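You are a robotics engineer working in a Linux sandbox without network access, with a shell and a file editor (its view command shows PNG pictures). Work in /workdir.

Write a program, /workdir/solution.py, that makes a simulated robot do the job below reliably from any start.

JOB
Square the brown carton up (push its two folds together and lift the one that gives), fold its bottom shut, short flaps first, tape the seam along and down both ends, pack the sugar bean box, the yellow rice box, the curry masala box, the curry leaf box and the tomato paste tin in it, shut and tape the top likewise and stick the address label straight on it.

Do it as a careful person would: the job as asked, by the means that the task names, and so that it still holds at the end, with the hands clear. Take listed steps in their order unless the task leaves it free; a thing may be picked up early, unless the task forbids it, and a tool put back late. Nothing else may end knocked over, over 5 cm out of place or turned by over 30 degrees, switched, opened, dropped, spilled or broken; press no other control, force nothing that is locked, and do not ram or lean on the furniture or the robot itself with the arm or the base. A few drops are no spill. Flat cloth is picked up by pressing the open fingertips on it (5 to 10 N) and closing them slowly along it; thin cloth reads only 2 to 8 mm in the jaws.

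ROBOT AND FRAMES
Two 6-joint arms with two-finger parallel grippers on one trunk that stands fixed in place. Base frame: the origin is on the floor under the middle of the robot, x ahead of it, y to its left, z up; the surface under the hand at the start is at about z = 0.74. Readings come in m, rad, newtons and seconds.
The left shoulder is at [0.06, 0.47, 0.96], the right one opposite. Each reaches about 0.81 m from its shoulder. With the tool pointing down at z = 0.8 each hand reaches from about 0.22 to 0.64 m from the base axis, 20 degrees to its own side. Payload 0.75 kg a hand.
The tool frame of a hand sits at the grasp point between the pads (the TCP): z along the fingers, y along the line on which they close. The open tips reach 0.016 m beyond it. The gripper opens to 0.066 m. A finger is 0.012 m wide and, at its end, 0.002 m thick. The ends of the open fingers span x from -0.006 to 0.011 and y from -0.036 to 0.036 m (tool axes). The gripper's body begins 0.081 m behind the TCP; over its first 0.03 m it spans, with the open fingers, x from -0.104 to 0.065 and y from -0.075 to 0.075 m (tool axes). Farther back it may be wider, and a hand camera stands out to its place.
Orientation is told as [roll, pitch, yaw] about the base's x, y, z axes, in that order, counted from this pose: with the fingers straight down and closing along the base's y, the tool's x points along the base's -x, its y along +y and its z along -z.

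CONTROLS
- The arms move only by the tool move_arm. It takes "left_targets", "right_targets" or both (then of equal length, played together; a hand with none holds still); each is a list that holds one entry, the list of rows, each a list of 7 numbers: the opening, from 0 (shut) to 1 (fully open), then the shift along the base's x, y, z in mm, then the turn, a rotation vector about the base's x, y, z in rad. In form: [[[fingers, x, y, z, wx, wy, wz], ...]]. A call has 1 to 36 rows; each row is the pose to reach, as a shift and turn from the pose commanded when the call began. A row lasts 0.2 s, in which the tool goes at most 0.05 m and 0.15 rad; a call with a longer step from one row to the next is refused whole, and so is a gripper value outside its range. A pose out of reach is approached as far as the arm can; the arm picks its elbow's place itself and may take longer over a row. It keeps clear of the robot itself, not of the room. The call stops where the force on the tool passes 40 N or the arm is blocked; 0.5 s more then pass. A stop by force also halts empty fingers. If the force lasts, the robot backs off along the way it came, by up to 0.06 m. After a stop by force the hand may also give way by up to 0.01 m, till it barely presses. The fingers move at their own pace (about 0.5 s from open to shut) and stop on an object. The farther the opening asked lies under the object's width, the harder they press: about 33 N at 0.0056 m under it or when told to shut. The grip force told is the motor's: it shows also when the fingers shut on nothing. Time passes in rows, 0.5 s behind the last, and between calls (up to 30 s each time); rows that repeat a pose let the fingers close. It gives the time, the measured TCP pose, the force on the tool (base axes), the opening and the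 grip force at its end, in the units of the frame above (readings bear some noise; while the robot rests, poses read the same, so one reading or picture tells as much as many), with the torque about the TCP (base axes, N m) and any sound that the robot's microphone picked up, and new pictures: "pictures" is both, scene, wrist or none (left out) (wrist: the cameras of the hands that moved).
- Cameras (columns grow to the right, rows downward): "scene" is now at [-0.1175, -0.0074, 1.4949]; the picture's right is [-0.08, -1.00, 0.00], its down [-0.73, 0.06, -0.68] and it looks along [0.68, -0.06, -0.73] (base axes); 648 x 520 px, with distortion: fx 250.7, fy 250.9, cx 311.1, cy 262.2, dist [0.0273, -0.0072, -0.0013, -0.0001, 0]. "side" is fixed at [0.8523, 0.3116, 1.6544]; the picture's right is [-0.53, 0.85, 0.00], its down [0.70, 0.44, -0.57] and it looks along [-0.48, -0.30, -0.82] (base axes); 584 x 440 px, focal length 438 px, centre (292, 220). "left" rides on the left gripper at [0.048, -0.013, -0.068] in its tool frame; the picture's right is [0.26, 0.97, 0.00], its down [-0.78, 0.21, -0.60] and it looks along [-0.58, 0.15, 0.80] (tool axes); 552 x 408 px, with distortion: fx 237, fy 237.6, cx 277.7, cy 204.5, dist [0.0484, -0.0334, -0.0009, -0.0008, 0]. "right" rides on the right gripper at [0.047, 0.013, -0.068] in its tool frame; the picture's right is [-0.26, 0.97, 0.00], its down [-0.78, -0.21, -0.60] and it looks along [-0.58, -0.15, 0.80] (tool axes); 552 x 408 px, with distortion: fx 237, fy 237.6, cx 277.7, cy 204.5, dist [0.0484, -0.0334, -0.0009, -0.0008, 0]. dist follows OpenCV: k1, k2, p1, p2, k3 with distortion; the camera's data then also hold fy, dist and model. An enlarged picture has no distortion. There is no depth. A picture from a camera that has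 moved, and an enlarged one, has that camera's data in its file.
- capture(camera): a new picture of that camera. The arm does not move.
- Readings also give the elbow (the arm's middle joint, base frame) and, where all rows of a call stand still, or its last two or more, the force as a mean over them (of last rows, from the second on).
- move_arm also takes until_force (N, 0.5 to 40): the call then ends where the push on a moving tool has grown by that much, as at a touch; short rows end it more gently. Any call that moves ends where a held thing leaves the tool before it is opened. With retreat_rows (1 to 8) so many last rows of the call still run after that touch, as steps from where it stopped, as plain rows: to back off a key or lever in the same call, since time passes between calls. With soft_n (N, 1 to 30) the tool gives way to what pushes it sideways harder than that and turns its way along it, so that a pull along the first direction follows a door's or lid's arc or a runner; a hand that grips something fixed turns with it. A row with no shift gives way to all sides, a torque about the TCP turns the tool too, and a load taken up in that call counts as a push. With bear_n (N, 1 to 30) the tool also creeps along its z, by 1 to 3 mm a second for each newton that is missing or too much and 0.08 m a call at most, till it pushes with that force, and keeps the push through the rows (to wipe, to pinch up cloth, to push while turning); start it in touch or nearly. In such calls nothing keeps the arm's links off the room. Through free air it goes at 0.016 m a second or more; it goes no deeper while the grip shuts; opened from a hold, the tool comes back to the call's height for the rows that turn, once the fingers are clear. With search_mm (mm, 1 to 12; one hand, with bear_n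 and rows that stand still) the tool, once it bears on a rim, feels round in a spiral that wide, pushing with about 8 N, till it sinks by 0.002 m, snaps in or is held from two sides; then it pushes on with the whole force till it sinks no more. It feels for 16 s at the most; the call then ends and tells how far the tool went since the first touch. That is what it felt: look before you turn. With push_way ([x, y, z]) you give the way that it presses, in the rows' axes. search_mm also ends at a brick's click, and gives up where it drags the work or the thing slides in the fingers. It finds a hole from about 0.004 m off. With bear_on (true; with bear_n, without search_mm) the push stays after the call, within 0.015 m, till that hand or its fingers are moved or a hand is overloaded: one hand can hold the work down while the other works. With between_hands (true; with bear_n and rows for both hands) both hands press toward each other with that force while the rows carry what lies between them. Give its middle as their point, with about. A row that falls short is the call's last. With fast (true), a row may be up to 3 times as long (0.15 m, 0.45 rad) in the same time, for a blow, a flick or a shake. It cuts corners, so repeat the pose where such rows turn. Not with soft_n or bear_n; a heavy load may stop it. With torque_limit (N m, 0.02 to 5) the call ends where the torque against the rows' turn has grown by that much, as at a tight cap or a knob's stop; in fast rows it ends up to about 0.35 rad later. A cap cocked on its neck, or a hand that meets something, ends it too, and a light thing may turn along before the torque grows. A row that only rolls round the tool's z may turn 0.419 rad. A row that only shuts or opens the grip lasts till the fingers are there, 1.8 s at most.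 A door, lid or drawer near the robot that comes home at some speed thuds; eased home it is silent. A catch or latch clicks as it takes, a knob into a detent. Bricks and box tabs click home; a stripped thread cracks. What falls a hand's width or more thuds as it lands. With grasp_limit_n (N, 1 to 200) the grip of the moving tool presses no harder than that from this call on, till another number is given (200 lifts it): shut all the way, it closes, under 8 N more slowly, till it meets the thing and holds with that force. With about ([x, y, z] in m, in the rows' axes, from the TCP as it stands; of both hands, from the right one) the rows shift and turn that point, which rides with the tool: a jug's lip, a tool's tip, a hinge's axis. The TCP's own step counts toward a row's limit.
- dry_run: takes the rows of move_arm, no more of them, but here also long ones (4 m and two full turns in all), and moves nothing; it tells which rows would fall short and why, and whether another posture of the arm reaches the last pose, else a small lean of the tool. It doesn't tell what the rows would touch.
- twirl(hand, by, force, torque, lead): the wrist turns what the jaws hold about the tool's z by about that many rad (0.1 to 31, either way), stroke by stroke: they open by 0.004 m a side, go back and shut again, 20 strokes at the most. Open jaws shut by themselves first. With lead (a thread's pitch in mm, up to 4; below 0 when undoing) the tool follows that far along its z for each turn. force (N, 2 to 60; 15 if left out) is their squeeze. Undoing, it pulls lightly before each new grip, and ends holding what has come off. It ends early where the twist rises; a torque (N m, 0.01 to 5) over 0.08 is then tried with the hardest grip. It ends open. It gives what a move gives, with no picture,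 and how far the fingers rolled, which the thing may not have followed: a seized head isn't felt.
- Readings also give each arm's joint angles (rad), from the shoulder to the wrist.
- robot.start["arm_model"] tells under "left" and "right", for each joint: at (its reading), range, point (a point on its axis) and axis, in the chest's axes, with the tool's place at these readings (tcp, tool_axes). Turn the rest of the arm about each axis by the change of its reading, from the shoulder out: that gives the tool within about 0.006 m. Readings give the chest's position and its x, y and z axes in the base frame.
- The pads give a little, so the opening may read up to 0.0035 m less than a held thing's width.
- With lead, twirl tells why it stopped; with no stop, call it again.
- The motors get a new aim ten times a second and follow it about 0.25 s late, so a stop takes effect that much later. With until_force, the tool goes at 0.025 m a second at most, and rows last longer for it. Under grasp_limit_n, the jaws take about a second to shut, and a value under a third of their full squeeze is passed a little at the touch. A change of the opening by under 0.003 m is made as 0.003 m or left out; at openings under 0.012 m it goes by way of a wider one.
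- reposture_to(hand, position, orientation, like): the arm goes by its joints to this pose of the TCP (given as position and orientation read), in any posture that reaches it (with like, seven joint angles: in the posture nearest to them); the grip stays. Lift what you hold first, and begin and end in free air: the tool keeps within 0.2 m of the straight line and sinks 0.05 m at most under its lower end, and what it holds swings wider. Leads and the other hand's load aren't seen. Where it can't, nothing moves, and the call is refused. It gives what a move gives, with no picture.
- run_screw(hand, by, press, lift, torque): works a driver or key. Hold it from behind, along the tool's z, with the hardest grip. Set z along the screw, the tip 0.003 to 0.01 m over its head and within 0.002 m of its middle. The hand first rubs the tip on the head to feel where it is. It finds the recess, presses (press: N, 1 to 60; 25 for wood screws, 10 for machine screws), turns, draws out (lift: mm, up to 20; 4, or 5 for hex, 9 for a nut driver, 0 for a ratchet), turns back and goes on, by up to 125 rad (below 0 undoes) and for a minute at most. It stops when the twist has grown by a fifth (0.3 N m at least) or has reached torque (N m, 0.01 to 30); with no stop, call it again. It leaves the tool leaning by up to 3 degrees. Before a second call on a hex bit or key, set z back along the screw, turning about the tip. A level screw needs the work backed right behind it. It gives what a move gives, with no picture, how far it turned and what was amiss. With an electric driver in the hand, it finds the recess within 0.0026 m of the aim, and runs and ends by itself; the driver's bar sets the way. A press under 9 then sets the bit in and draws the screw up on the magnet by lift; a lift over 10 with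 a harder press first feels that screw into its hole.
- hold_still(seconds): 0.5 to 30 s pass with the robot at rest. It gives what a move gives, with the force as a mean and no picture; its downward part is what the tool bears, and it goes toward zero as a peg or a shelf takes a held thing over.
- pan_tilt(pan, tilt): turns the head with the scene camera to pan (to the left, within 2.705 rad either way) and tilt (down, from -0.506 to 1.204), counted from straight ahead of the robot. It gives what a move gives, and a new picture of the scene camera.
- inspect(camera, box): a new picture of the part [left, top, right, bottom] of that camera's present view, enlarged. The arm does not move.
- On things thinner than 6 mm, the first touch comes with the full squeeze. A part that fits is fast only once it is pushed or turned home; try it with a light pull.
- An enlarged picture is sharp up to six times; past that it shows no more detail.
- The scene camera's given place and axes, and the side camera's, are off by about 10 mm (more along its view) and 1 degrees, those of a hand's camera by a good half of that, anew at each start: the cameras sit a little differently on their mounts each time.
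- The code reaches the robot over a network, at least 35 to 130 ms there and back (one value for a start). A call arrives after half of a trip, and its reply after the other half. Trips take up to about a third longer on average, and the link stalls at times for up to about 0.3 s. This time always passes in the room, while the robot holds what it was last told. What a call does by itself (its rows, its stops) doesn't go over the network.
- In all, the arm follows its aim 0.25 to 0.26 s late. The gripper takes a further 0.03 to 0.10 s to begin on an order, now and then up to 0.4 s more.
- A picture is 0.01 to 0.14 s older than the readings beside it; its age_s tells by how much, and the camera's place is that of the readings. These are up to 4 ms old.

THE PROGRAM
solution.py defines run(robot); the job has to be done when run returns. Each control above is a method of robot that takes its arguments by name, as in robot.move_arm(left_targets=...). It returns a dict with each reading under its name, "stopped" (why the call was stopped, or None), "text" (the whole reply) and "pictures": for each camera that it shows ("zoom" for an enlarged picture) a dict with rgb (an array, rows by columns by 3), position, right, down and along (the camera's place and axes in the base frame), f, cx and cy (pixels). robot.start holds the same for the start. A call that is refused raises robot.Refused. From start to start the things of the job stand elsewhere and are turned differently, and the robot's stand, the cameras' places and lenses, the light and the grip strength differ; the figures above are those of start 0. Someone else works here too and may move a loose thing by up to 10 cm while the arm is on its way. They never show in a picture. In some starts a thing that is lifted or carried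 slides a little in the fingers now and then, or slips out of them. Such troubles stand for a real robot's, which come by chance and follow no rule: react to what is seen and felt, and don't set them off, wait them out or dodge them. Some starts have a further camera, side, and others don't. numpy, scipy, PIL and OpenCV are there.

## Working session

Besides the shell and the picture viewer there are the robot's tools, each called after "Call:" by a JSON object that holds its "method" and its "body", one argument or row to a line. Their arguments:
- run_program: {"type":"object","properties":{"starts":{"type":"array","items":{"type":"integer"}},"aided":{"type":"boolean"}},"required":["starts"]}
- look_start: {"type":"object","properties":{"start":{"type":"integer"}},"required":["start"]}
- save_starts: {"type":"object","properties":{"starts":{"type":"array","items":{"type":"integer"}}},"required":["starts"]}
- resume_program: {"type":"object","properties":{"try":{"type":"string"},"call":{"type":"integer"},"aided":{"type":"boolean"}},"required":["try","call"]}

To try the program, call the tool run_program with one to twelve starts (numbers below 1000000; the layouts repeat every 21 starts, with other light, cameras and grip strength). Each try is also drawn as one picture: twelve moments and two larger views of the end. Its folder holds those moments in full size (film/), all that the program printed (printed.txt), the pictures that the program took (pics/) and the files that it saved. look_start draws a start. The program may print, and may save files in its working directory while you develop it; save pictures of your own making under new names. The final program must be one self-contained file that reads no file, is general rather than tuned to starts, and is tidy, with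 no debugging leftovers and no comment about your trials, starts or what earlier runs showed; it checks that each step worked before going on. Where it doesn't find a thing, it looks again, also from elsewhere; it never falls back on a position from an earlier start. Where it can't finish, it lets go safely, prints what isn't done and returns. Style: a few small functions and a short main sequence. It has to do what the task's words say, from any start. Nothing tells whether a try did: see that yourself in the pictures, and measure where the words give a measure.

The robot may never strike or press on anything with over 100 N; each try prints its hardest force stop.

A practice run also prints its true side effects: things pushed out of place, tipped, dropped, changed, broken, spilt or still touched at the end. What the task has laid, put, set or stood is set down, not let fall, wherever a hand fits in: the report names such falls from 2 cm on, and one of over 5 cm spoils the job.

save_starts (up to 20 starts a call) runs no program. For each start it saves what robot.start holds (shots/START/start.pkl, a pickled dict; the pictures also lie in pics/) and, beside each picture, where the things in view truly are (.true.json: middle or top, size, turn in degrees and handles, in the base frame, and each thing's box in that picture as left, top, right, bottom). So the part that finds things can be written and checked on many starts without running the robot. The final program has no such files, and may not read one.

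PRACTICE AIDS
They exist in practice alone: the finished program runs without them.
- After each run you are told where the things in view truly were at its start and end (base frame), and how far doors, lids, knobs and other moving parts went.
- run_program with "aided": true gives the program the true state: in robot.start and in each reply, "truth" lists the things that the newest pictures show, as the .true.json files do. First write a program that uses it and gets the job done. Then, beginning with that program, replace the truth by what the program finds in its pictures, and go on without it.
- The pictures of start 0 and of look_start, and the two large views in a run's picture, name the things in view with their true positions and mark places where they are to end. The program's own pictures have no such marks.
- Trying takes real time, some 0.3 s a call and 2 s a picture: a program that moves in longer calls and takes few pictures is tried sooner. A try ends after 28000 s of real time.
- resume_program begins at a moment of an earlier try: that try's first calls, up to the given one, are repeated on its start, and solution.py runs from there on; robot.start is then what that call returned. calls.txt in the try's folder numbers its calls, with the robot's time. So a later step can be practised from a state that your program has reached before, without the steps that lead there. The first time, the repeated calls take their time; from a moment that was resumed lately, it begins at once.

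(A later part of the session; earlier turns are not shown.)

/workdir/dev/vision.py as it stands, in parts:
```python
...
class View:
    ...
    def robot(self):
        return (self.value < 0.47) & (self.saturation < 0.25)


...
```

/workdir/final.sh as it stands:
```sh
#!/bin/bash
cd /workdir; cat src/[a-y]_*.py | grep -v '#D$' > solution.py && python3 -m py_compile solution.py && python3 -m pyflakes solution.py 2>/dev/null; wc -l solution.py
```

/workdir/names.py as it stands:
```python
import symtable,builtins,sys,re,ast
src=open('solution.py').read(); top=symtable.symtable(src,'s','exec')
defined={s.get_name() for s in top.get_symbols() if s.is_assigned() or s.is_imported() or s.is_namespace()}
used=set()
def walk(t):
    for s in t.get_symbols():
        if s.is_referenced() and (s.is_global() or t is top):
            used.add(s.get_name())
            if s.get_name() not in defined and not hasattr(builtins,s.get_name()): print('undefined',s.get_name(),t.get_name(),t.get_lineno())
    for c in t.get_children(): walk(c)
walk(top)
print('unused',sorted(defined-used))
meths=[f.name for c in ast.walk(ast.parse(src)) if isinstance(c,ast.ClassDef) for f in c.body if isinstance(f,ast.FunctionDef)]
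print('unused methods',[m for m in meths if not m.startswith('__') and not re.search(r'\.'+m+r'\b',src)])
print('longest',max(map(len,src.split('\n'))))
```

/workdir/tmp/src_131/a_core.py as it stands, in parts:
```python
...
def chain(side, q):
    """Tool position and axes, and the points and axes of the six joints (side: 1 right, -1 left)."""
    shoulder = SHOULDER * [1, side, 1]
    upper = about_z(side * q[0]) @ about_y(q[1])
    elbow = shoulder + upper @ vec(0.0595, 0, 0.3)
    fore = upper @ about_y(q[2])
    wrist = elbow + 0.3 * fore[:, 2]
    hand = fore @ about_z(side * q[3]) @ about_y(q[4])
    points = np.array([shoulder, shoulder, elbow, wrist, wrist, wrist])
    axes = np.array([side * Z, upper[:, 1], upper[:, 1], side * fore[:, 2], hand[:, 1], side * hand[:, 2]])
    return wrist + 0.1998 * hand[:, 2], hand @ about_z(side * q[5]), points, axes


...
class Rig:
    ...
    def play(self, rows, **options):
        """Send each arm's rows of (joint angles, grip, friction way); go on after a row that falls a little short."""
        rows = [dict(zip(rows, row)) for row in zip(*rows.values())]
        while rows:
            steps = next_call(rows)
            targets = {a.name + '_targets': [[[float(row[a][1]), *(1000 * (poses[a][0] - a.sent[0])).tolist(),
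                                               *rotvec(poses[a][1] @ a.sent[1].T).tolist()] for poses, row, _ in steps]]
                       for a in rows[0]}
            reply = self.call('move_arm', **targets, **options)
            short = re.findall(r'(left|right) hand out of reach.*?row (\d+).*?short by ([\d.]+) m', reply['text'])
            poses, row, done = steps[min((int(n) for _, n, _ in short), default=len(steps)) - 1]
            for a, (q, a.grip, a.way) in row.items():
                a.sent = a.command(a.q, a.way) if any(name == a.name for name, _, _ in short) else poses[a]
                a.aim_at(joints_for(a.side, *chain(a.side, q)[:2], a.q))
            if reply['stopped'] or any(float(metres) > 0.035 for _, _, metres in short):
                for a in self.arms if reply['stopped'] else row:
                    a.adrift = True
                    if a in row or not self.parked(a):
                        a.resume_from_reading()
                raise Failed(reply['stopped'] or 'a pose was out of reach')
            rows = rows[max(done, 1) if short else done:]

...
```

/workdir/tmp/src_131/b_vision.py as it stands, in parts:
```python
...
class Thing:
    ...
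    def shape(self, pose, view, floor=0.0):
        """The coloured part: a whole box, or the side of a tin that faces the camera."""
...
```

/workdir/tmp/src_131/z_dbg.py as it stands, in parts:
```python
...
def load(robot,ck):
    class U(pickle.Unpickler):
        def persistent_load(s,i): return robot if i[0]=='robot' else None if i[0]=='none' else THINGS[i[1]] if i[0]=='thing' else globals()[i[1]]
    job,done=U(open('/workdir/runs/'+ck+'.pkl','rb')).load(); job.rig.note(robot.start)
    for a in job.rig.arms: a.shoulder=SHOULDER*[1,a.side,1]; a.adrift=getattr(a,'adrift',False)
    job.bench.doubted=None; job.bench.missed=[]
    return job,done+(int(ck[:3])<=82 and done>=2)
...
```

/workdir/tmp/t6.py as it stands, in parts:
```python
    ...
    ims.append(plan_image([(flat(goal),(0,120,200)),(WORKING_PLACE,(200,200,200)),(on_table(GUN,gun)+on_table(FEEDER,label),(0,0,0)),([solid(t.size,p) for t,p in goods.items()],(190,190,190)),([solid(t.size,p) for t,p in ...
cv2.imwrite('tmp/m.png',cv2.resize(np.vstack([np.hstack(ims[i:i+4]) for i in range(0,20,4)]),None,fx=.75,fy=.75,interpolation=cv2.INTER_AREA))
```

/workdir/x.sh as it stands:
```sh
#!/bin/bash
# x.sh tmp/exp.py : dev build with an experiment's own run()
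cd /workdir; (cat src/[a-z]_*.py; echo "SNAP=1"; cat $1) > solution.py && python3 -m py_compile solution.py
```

View /workdir/runs/131_start168/film.png

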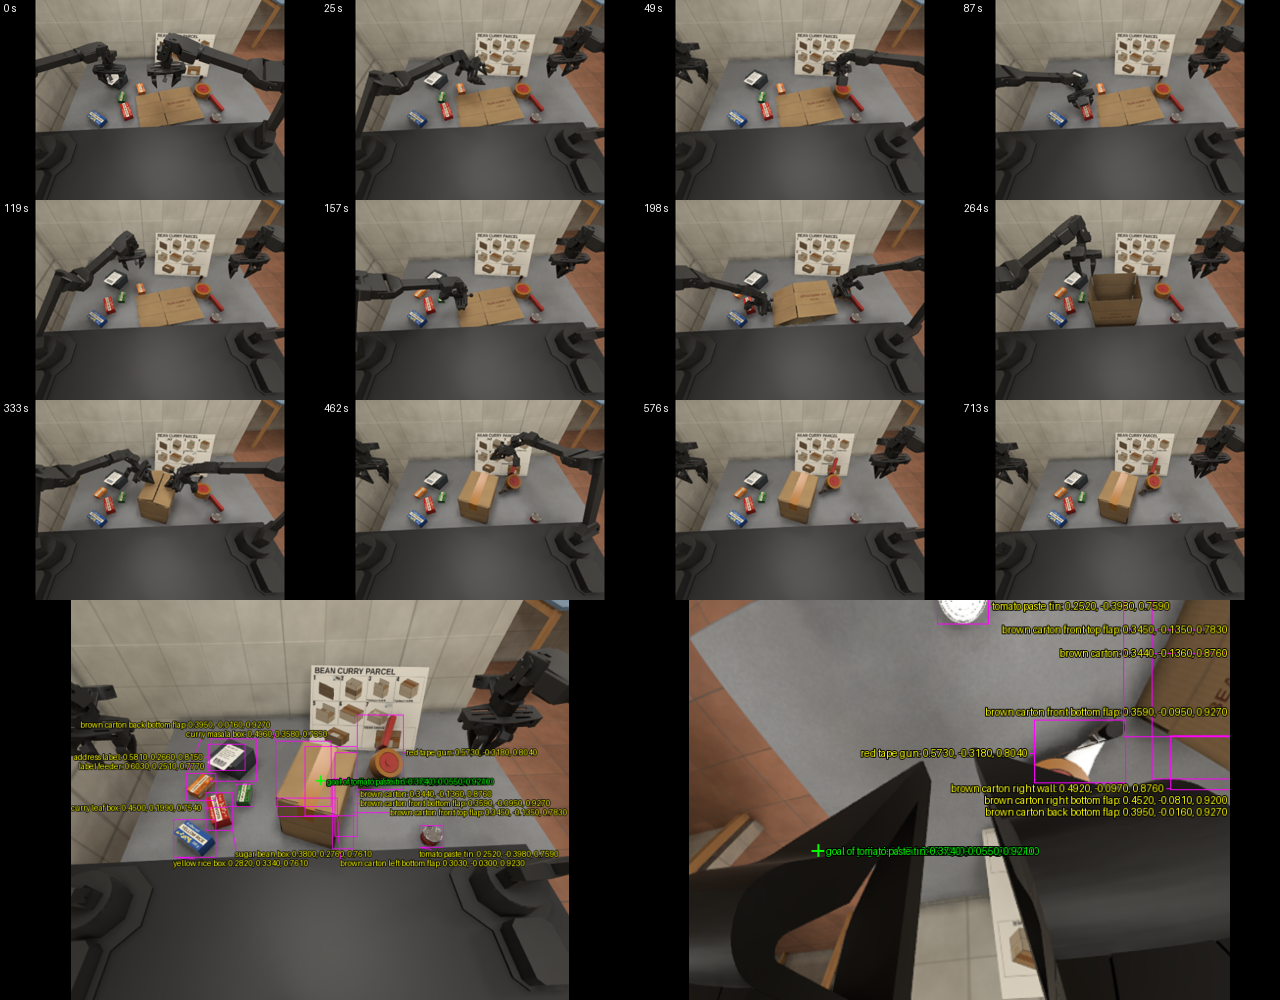

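```bash
cd /workdir && python3 - <<'E'
import cv2,numpy as np,glob,json
ims=[]
for s in list(range(148,159)):
    fs=sorted(glob.glob(f'runs/131_start{s}/pics/*zoom*.png'))[-6:]
    def off(f):
        c=json.load(open(f[:-4]+'.json')); c=c.get('camera',c) if isinstance(c.get('camera'),dict) else c
        h,w=cv2.imread(f).shape[:2]
        d=np.array([.39,-.034,.84])-c['position']; z=d@c['along']; u=c['f']*(d@c['right'])/z+c['cx']; v=c['f']*(d@c['down'])/z+c['cy']; return np.hypot(u/w-.5,v/h-.5)
    f=min(fs[-4:],key=off)
    im=cv2.imread(f); im=cv2.resize(im,(340,272),interpolation=cv2.INTER_AREA)
    g=np.clip(110/max(im.mean(),1),1,1.8); im=np.clip(255*(im/255.)**(1/g**.8),0,255).astype(np.uint8)
    cv2.putText(im,str(s),(3,16),0,.6,(0,255,255),2); ims.append(im)
while len(ims)%4: ims.append(ims[0]*0)
cv2.imwrite('tmp/m.png',np.vstack([np.hstack(ims[i:i+4]) for i in range(0,len(ims),4)]))
for s in list(range(148,159))+[168]:
    L=[l.split() for l in open(f'runs/131_start{s}/calls.txt') if l[0].isdigit()]
    out='';prev=None;n=0;t0=0
    for l in L:
        if l[3]=='move_arm':
            if n==0: t0=l[0]
            n+=1
        else:
            if n>=28: out+=f' {t0}+{n}'
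            n=0
    print(s,out)
E
```

```text
148 
149 
150  217+28
151  289+28
152 
153 
154  220+28
155 
156  234+28
157 
158 
168 
```

View /workdir/tmp/m.png

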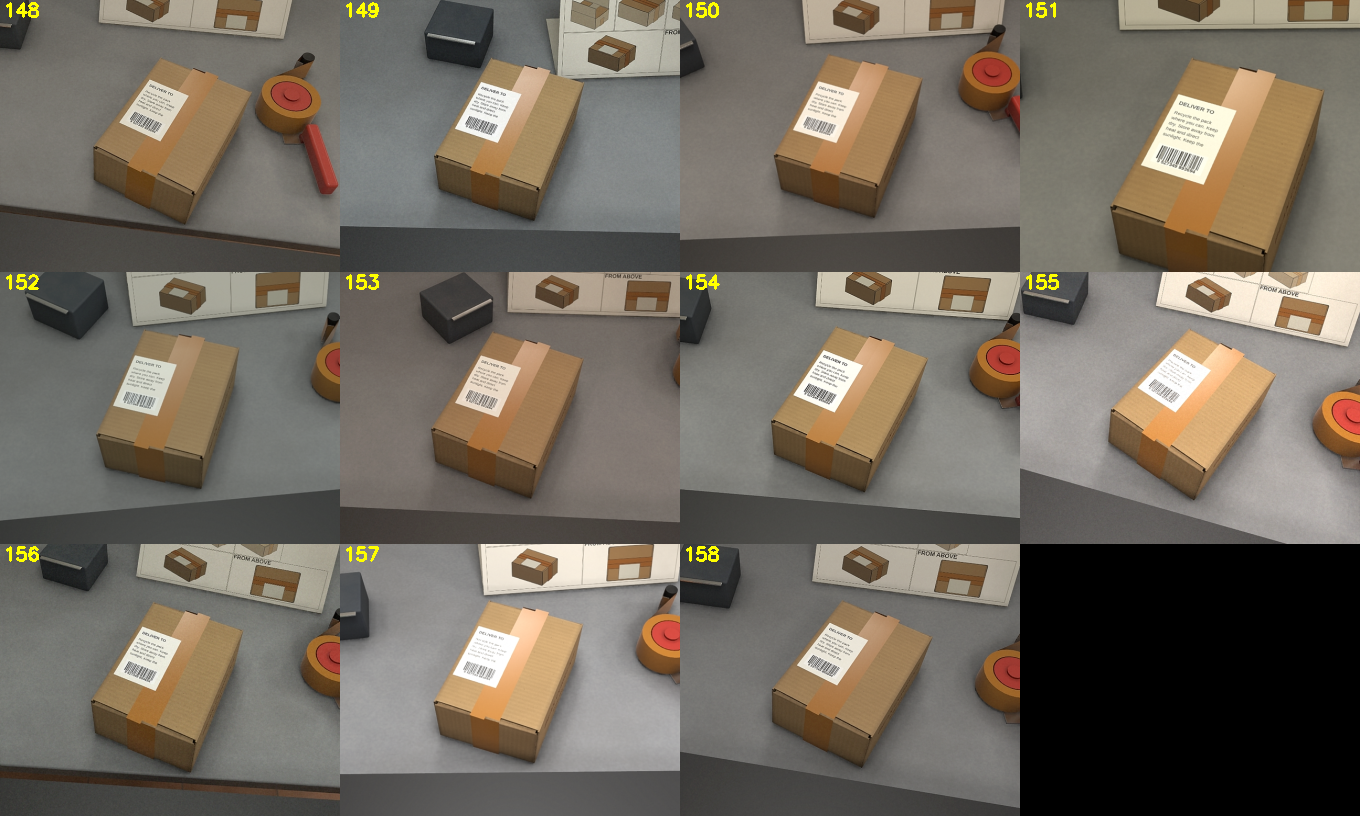

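```bash
cd /workdir && python3 - <<'E'
for s,a,b in ((151,60,420),(168,225,300)):
    L=[l.split() for l in open(f'runs/131_start{s}/calls.txt') if l[0].isdigit()]
    out='';prev=None
    import itertools
    for k,g in itertools.groupby([l for l in L if a<=int(l[0])<=b],key=lambda l:l[3][:3]):
        g=list(g); out+=f' {g[0][0]}{k[0].upper() if k!="mov" else "m"}{len(g) if len(g)>1 else ""}'
    print(s,out)
print(' '.join(f'{l[0]}:{l[1]}' for l in L if 262<=int(l[0])<=292))
E
python3 mont.py 131_start151 'film/0[3-8]*.png' 3 420
```

```text
151  60m 61C 62R 63I14 77m6 83I 84m4 88R2 90I 91m4 95I 96m15 111R 112m 113H 114m2 116R 117I2 119m14 133R2 135I2 137m14 151R2 153I2 155m 156R 157m5 162H 163m 164R2 166I3 169m6 175H 176m 177R2 179I 180m 181R 182m2 184I2 186m10 196R 197I 198m 199R2 201m 202I 203m5 208R 209I 210m 211R2 213m 214I 215m8 223I 224m2 226I 227m2 229R 230m9 239R 240I 241m9 250H 251m 252R2 254I 255m 256R 257m2 259I2 261m 262R2 264m 265I 266m5 271I 272m 273I 274m14 288R 289m28 317R 318m8 326R 327I2 329m 330C 331R 332I 333m9 342R 343I2 345R 346m2 348R 349m9 358R2 360I2 362m13 375H 376m3 379R2 381I3 384m3 387C 388m12 400R 401I2 403m3 406C 407m13 420R
168  225m 226R2 228m 229I 230m7 237I 238m2 240I 241m12 253R 254m21 275R 276m3 279R 280I2 282m 283C 284R 285I 286m 287C 288R 289I8 297m 298C 299R 300m
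262:424.9 263:426.3 264:427.7 265:429.1 266:430.6 267:432.0 268:433.4 269:434.8 270:436.2 271:438.6 272:441.6 273:442.5 274:444.5 275:446.7 276:449.6 277:451.8 278:453.2 279:455.3 280:455.4 281:455.9 282:461.5 283:461.6 284:464.3 285:464.4 286:470.6 287:470.7 288:473.5 289:473.6 290:473.8 291:473.9 292:474.0
/workdir/runs/131_start151 6
```

View /workdir/tmp/m.png

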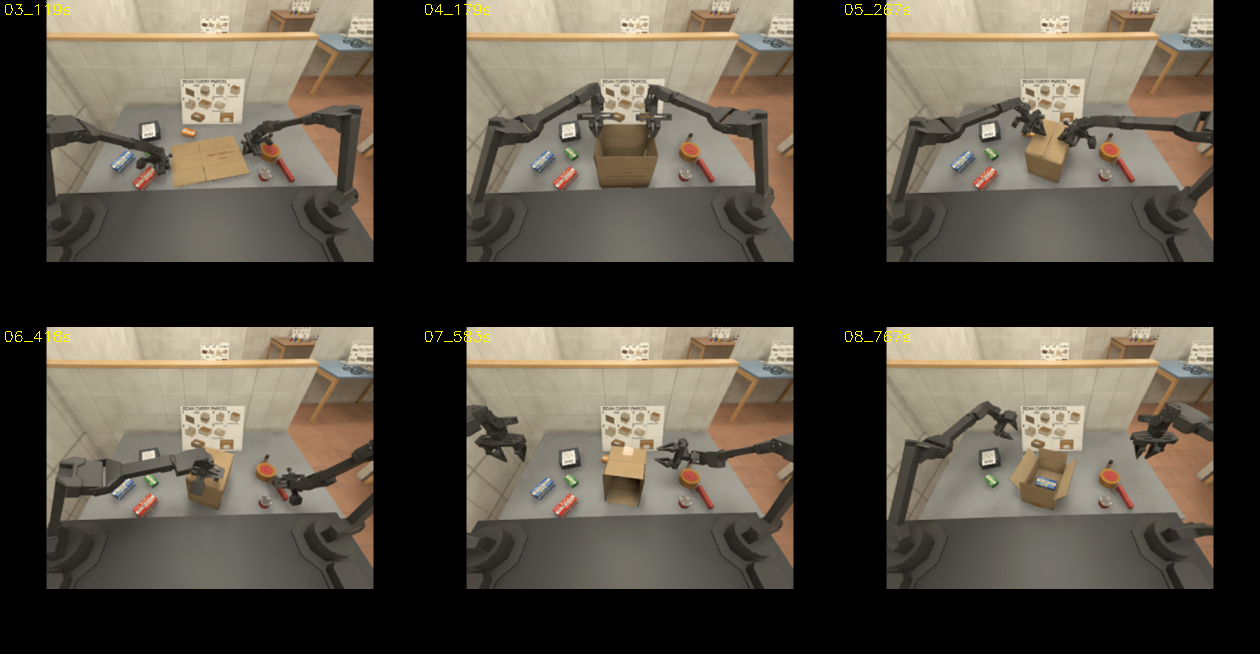

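```bash
cd /workdir && sed -n 197,241p runs/131_start151/calls.txt | awk '{printf "%s:%s:%s ", $1,$2,substr($4,1,3)}'; echo; sed -n 264,276p runs/131_start151/calls.txt | awk '{printf "%s:%s:%s ", $1,$2,substr($4,1,3)}'; ls runs/131_start151/pics | grep png | awk -F_ '$1>=190 && $1<=290' | tr '\n' ' '; cat > tmp/exp.py <<'E'
def run(robot):
    log(robot.start['text'][:1200])
    robot.inspect(camera='scene',box=[200,150,520,400])
E
./x.sh tmp/exp.py
```

```text
197:297.9:ins 198:299.1:mov 199:301.9:rep 200:306.0:rep 201:307.4:mov 202:307.5:ins 203:308.3:mov 204:310.1:mov 205:312.4:mov 206:313.8:mov 207:315.4:mov 208:319.7:rep 209:319.8:ins 210:320.8:mov 211:323.6:rep 212:325.6:rep 213:327.1:mov 214:327.1:ins 215:328.0:mov 216:328.9:mov 217:329.9:mov 218:331.7:mov 219:333.3:mov 220:336.4:mov 221:337.5:mov 222:342.0:mov 223:342.1:ins 224:344.8:mov 225:345.9:mov 226:346.0:ins 227:346.9:mov 228:349.6:mov 229:352.2:rep 230:353.7:mov 231:357.7:mov 232:361.2:mov 233:362.6:mov 234:363.6:mov 235:364.6:mov 236:365.5:mov 237:366.7:mov 238:368.1:mov 239:371.2:rep 240:371.3:ins 241:373.0:mov 
264:419.5:mov 265:419.6:ins 266:420.4:mov 267:422.2:mov 268:423.8:mov 269:430.4:mov 270:434.9:mov 271:435.0:ins 272:437.8:mov 273:437.9:ins 274:438.8:mov 275:440.1:mov 276:441.9:mov 194_zoom.png 195_zoom.png 196_zoom.png 209_zoom.png 215_zoom.png 216_zoom.png 229_zoom.png 234_zoom.png 242_zoom.png 247_zoom.png 257_zoom.png 260_zoom.png 276_zoom.png 
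```

Call:
{"method": "resume_program", "body": {
  "try": "131_start151",
  "call": 203,
  "aided": true
}}

```text
start 151: the program ran to its end; ended at 308 s after 1 calls; force stops 0; side effects: pk carton back bottom is still touched; pk carton front bottom is still touched; picture: runs/132_start151/film.png
truly, at the start (base frame, m): sugar bean box middle [0.268, 0.277, 0.761], turned 145.0 degrees; brown carton inside top [0.298, -0.04, 0.828], turned -70.0 degrees; yellow rice box middle [0.376, 0.425, 0.761], turned -30.0 degrees; curry masala box middle [0.588, 0.07, 0.755], turned 70.0 degrees; curry leaf box middle [0.427, 0.285, 0.754], turned -133.0 degrees; tomato paste tin middle [0.271, -0.335, 0.759], turned -90.0 degrees; address label middle [0.56, 0.312, 0.815], turned -76.0 degrees; label feeder middle [0.586, 0.318, 0.777], turned -76.0 degrees; brown carton left bottom flap middle [0.243, -0.022, 0.749], turned to 0.0 degrees (shut 90.0, open 0.0); brown carton front bottom flap middle [0.251, -0.056, 0.742], turned to 0.0 degrees (shut 90.0, open 0.0); brown carton left wall middle [0.328, 0.009, 0.749], turned to 2.0 degrees (shut 90.0, open 0.0); brown carton back bottom flap middle [0.309, -0.216, 0.752], turned to 0.0 degrees (shut 90.0, open 0.0); brown carton left top flap middle [0.412, 0.039, 0.749], turned to 0.0 degrees (shut 90.0, open 0.0); brown carton back wall middle [0.397, -0.184, 0.752], turned to 178.0 degrees (shut 90.0, open 0.0); brown carton front top flap middle [0.428, 0.007, 0.742], turned to 0.0 degrees (shut 90.0, open 0.0); brown carton back top flap middle [0.485, -0.153, 0.752], turned to 0.0 degrees (shut 90.0, open 0.0)
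truly, at the end (base frame, m): brown carton middle [0.352, -0.137, 0.876], turned -22.0 degrees; sugar bean box middle [0.268, 0.277, 0.761], turned 145.0 degrees; brown carton inside top [0.384, -0.057, 0.921], turned -22.0 degrees; yellow rice box middle [0.376, 0.425, 0.761], turned -30.0 degrees; curry masala box middle [0.588, 0.07, 0.755], turned 70.0 degrees; curry leaf box middle [0.427, 0.285, 0.754], turned -133.0 degrees; tomato paste tin middle [0.271, -0.335, 0.759], turned -90.0 degrees; address label middle [0.56, 0.312, 0.815], turned -76.0 degrees; brown carton left bottom flap middle [0.313, -0.03, 0.922], turned to 92.0 degrees (shut 90.0, open 0.0); red tape gun middle [0.416, -0.41, 0.769], turned 8.0 degrees; brown carton left wall middle [0.273, -0.012, 0.876], turned to 88.1 degrees (shut 90.0, open 0.0); brown carton front bottom flap middle [0.368, -0.097, 0.928], turned to 89.2 degrees (shut 90.0, open 0.0); brown carton back bottom flap middle [0.405, -0.018, 0.927], turned to 90.3 degrees (shut 90.0, open 0.0); brown carton back wall middle [0.421, 0.022, 0.876], turned to 91.9 degrees (shut 90.0, open 0.0); brown carton left top flap middle [0.273, -0.012, 0.787], turned to -0.0 degrees (shut 90.0, open 0.0); brown carton right bottom flap middle [0.46, -0.086, 0.923], turned to 90.0 degrees (shut 90.0, open 0.0)
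truly, parts that move: brown carton left bottom flap turns from 90 (shut) to 0 (open) degrees: 0 at the start, -2.1 to 152.1 on the way, 92 at the end; brown carton front bottom flap turns from 90 (shut) to 0 (open) degrees: 0 at the start, -0.9 to 89.8 on the way, 89.2 at the end; brown carton left wall turns from 90 (shut) to 0 (open) degrees: 2 at the start, 2 to 135 on the way, 88.1 at the end; brown carton back bottom flap turns from 90 (shut) to 0 (open) degrees: 0 at the start, -1.5 to 90.3 on the way, 90.3 at the end; brown carton left top flap turns from 90 (shut) to 0 (open) degrees: 0 at the start, 0 to 0 on the way, -0 at the end; brown carton back wall turns from 90 (shut) to 0 (open) degrees: 178 at the start, 45 to 178 on the way, 91.9 at the end; brown carton front top flap turns from 90 (shut) to 0 (open) degrees: 0 at the start, -0.6 to 2.6 on the way, 2.6 at the end; brown carton back top flap turns from 90 (shut) to 0 (open) degrees: 0 at the start, -0.2 to 3.3 on the way, -0.1 at the end
```

```bash
cd /workdir; cut -c1-300 runs/132_start151/log.txt | grep -E "stop|right_|heard|^t:"; python3 mont.py 132_ '*zoom' 1 600; cp tmp/solution_131.py solution.py
```

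```text
t: 308.3
right_position: [0.3772, -0.4577, 0.7676]
right_orientation: [0.15, 0.796, -3.021]
right_contact_force: [-1.9, 0.1, 4.3]
right_torque: [0.0, 0.18, -0.05]
right_gripper_width: 0.0527
right_grip_force: 0.0
right_joint angles: [0.143, 0.442, 0.0, 2.723, -2.915, 0.831, -0.14]
right_elbow: [0.24, -0.444, 1.2059]
/workdir/runs/132_start151 1
```

View /workdir/tmp/m.png

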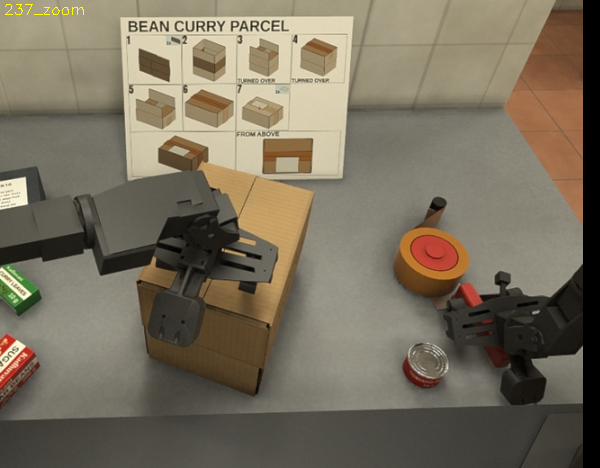

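```bash
cd /workdir && ./x.sh tmp/exp.py; python3 - <<'E'
import glob
for s in (151,152):
    L=[l.split() for l in open(f'/workdir/runs/131_start{s}/calls.txt') if l[0].isdigit()]
    i=[k for k,l in enumerate(L) if l[3]=='hold_still']
    print(s,[L[k][0] for k in i])
E
python3 mont.py 131_start151 '21[56]_zoom,229_zoom,234_zoom,242_zoom,247_zoom,257_zoom,260_zoom' 4 330
```

```text
151 ['113', '162', '175', '250', '375', '534', '548']
152 ['111', '162', '175', '286', '411', '425']
/workdir/runs/131_start151 8
```

View /workdir/tmp/m.png

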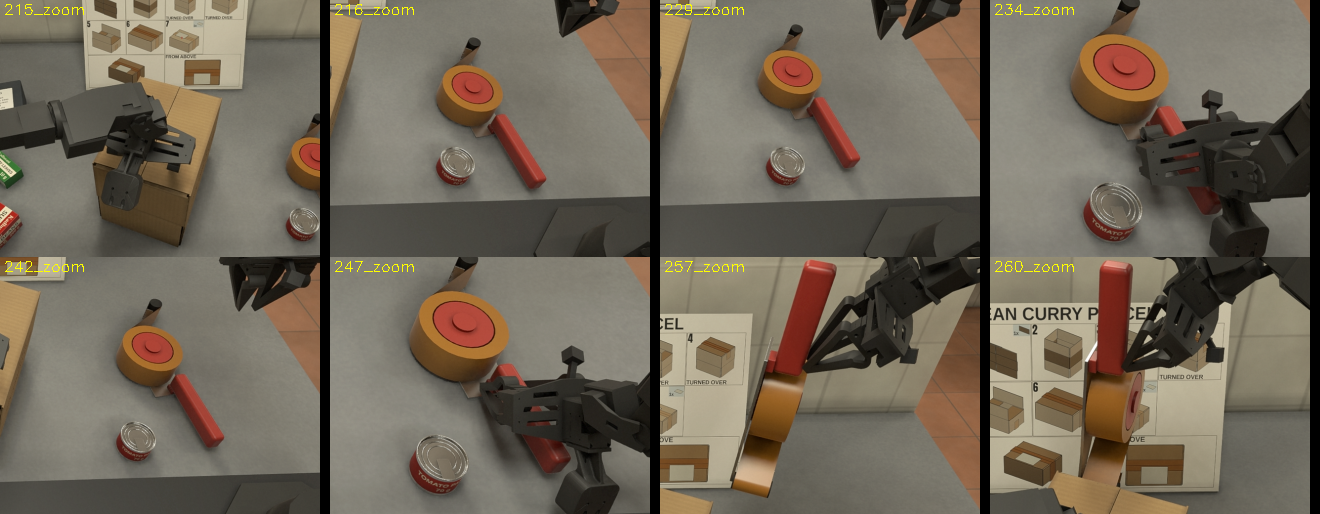

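Call:
{"method": "resume_program", "body": {
  "try": "131_start151",
  "call": 227,
  "aided": true
}}

```text
start 151: the program ran to its end; ended at 342 s after 1 calls; force stops 1, the hardest at 56 N; side effects: pk carton back bottom is still touched; pk carton front bottom is still touched; picture: runs/133_start151/film.png
truly, at the start (base frame, m): sugar bean box middle [0.268, 0.277, 0.761], turned 145.0 degrees; brown carton inside top [0.298, -0.04, 0.828], turned -70.0 degrees; yellow rice box middle [0.376, 0.425, 0.761], turned -30.0 degrees; curry masala box middle [0.588, 0.07, 0.755], turned 70.0 degrees; curry leaf box middle [0.427, 0.285, 0.754], turned -133.0 degrees; tomato paste tin middle [0.271, -0.335, 0.759], turned -90.0 degrees; address label middle [0.56, 0.312, 0.815], turned -76.0 degrees; label feeder middle [0.586, 0.318, 0.777], turned -76.0 degrees; brown carton left bottom flap middle [0.243, -0.022, 0.749], turned to 0.0 degrees (shut 90.0, open 0.0); brown carton front bottom flap middle [0.251, -0.056, 0.742], turned to 0.0 degrees (shut 90.0, open 0.0); brown carton left wall middle [0.328, 0.009, 0.749], turned to 2.0 degrees (shut 90.0, open 0.0); brown carton back bottom flap middle [0.309, -0.216, 0.752], turned to 0.0 degrees (shut 90.0, open 0.0); brown carton left top flap middle [0.412, 0.039, 0.749], turned to 0.0 degrees (shut 90.0, open 0.0); brown carton back wall middle [0.397, -0.184, 0.752], turned to 178.0 degrees (shut 90.0, open 0.0); brown carton front top flap middle [0.428, 0.007, 0.742], turned to 0.0 degrees (shut 90.0, open 0.0); brown carton back top flap middle [0.485, -0.153, 0.752], turned to 0.0 degrees (shut 90.0, open 0.0)
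truly, at the end (base frame, m): brown carton middle [0.351, -0.139, 0.876], turned -22.0 degrees; sugar bean box middle [0.268, 0.277, 0.761], turned 145.0 degrees; brown carton inside top [0.384, -0.059, 0.921], turned -22.0 degrees; yellow rice box middle [0.376, 0.425, 0.761], turned -30.0 degrees; curry masala box middle [0.588, 0.07, 0.755], turned 70.0 degrees; curry leaf box middle [0.427, 0.285, 0.754], turned -133.0 degrees; tomato paste tin middle [0.271, -0.335, 0.759], turned -90.0 degrees; address label middle [0.56, 0.312, 0.815], turned -76.0 degrees; brown carton left bottom flap middle [0.313, -0.032, 0.922], turned to 92.0 degrees (shut 90.0, open 0.0); brown carton left wall middle [0.273, -0.014, 0.876], turned to 87.8 degrees (shut 90.0, open 0.0); brown carton front bottom flap middle [0.367, -0.099, 0.929], turned to 87.8 degrees (shut 90.0, open 0.0); brown carton back bottom flap middle [0.406, -0.02, 0.927], turned to 90.3 degrees (shut 90.0, open 0.0); brown carton back wall middle [0.422, 0.02, 0.876], turned to 92.2 degrees (shut 90.0, open 0.0); brown carton left top flap middle [0.273, -0.014, 0.786], turned to -0.0 degrees (shut 90.0, open 0.0); brown carton right bottom flap middle [0.46, -0.088, 0.923], turned to 90.0 degrees (shut 90.0, open 0.0); brown carton front top flap middle [0.352, -0.137, 0.783], turned to 3.6 degrees (shut 90.0, open 0.0)
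truly, parts that move: brown carton left bottom flap turns from 90 (shut) to 0 (open) degrees: 0 at the start, 0 to 92 on the way, 92 at the end; brown carton front bottom flap turns from 90 (shut) to 0 (open) degrees: 0 at the start, 0 to 89.2 on the way, 87.8 at the end; brown carton left wall turns from 90 (shut) to 0 (open) degrees: 2 at the start, 2 to 88.1 on the way, 87.8 at the end; brown carton back bottom flap turns from 90 (shut) to 0 (open) degrees: 0 at the start, 0 to 90.3 on the way, 90.3 at the end; brown carton left top flap turns from 90 (shut) to 0 (open) degrees: 0 at the start, 0 to 0 on the way, -0 at the end; brown carton back wall turns from 90 (shut) to 0 (open) degrees: 178 at the start, 91.9 to 178 on the way, 92.2 at the end; brown carton front top flap turns from 90 (shut) to 0 (open) degrees: 0 at the start, 0 to 4.1 on the way, 3.6 at the end; brown carton back top flap turns from 90 (shut) to 0 (open) degrees: 0 at the start, 0 to 0 on the way, 0 at the end
```

```bash
cd /workdir && cp tmp/solution_131.py solution.py; cut -c1-330 runs/133_start151/log.txt | grep -E "top|right_|heard|^t:"; sed -n 212,228p runs/133_start151/calls.txt | awk '{printf "%s:%s:%s ", $1,$2,substr($4,1,3)}'; python3 mont.py 133_ '*zoom' 1 560
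```

```text
t: 342.4
right_position: [0.564, -0.1444, 1.152]
right_orientation: [-0.001, -0.705, 1.173]
right_contact_force: [-2.6, -1.0, -1.0]
right_torque: [0.1, -0.15, -0.06]
right_gripper_width: 0.0
right_grip_force: 17.9
right_joint angles: [0.428, 0.752, 0.0, 0.234, 0.454, 1.595, -0.602]
right_elbow: [0.286, -0.367, 1.1389]
stops so far: 1, the hardest at 56 N
212:321.2:rep 213:322.6:mov 214:322.7:ins 215:323.5:mov 216:324.5:mov 217:325.5:mov 218:327.2:mov 219:328.8:mov 220:332.2:mov 221:333.2:mov 222:337.8:mov 223:337.8:ins 224:340.3:mov 225:341.4:mov 226:341.4:ins 227:342.4:mov 228:342.4:ins /workdir/runs/133_start151 1
```

View /workdir/tmp/m.png

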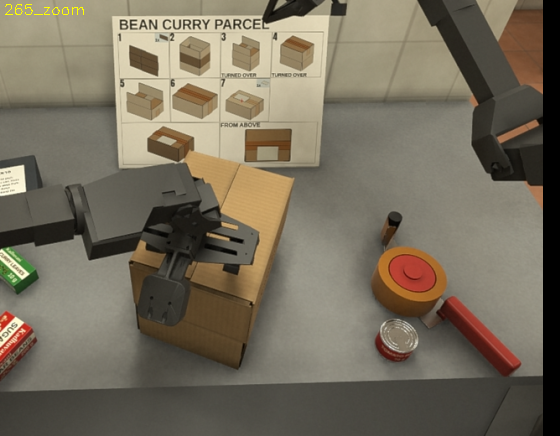

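```bash
cd /workdir && sed -n 201,212p runs/133_start151/calls.txt | awk '{printf "%s:%s:%s ", $1,$2,substr($4,1,3)}'; echo; sed -n 201,212p runs/131_start151/calls.txt | awk '{printf "%s:%s:%s ", $1,$2,substr($4,1,3)}'; ./x.sh tmp/exp.py
```

```text
201:307.4:mov 202:307.5:ins 203:308.3:mov 204:310.1:mov 205:311.6:mov 206:312.8:mov 207:314.2:mov 208:314.3:rep 209:314.4:ins 210:315.4:mov 211:319.2:rep 212:321.2:rep 
201:307.4:mov 202:307.5:ins 203:308.3:mov 204:310.1:mov 205:312.4:mov 206:313.8:mov 207:315.4:mov 208:319.7:rep 209:319.8:ins 210:320.8:mov 211:323.6:rep 212:325.6:rep 
```

```bash
cd /workdir && ./final.sh && cmp solution.py runs/131_start148/solution.py && echo "same as the tested build" && python3 -m py_compile solution.py && python3 names.py; grep -n -i -E "open\(|pickle|truth|imwrite|imread|dbg|#D|\blog\(|trial|start [0-9]|earlier run|TODO" solution.py | head; grep -n "^import\|^from\|print(" solution.py
```

```text
2203 solution.py
same as the tested build
unused ['run']
unused methods []
longest 138
2:import contextlib
3:import copy
4:import itertools
5:import re
7:import cv2
8:import numpy as np
9:from scipy.spatial.transform import Rotation
2201:            print(f'Stopped: {trouble}. Not done:', ', '.join(name for name, _, _ in STEPS[done:]))
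2203:    print('The carton is packed, taped and labelled.')
```

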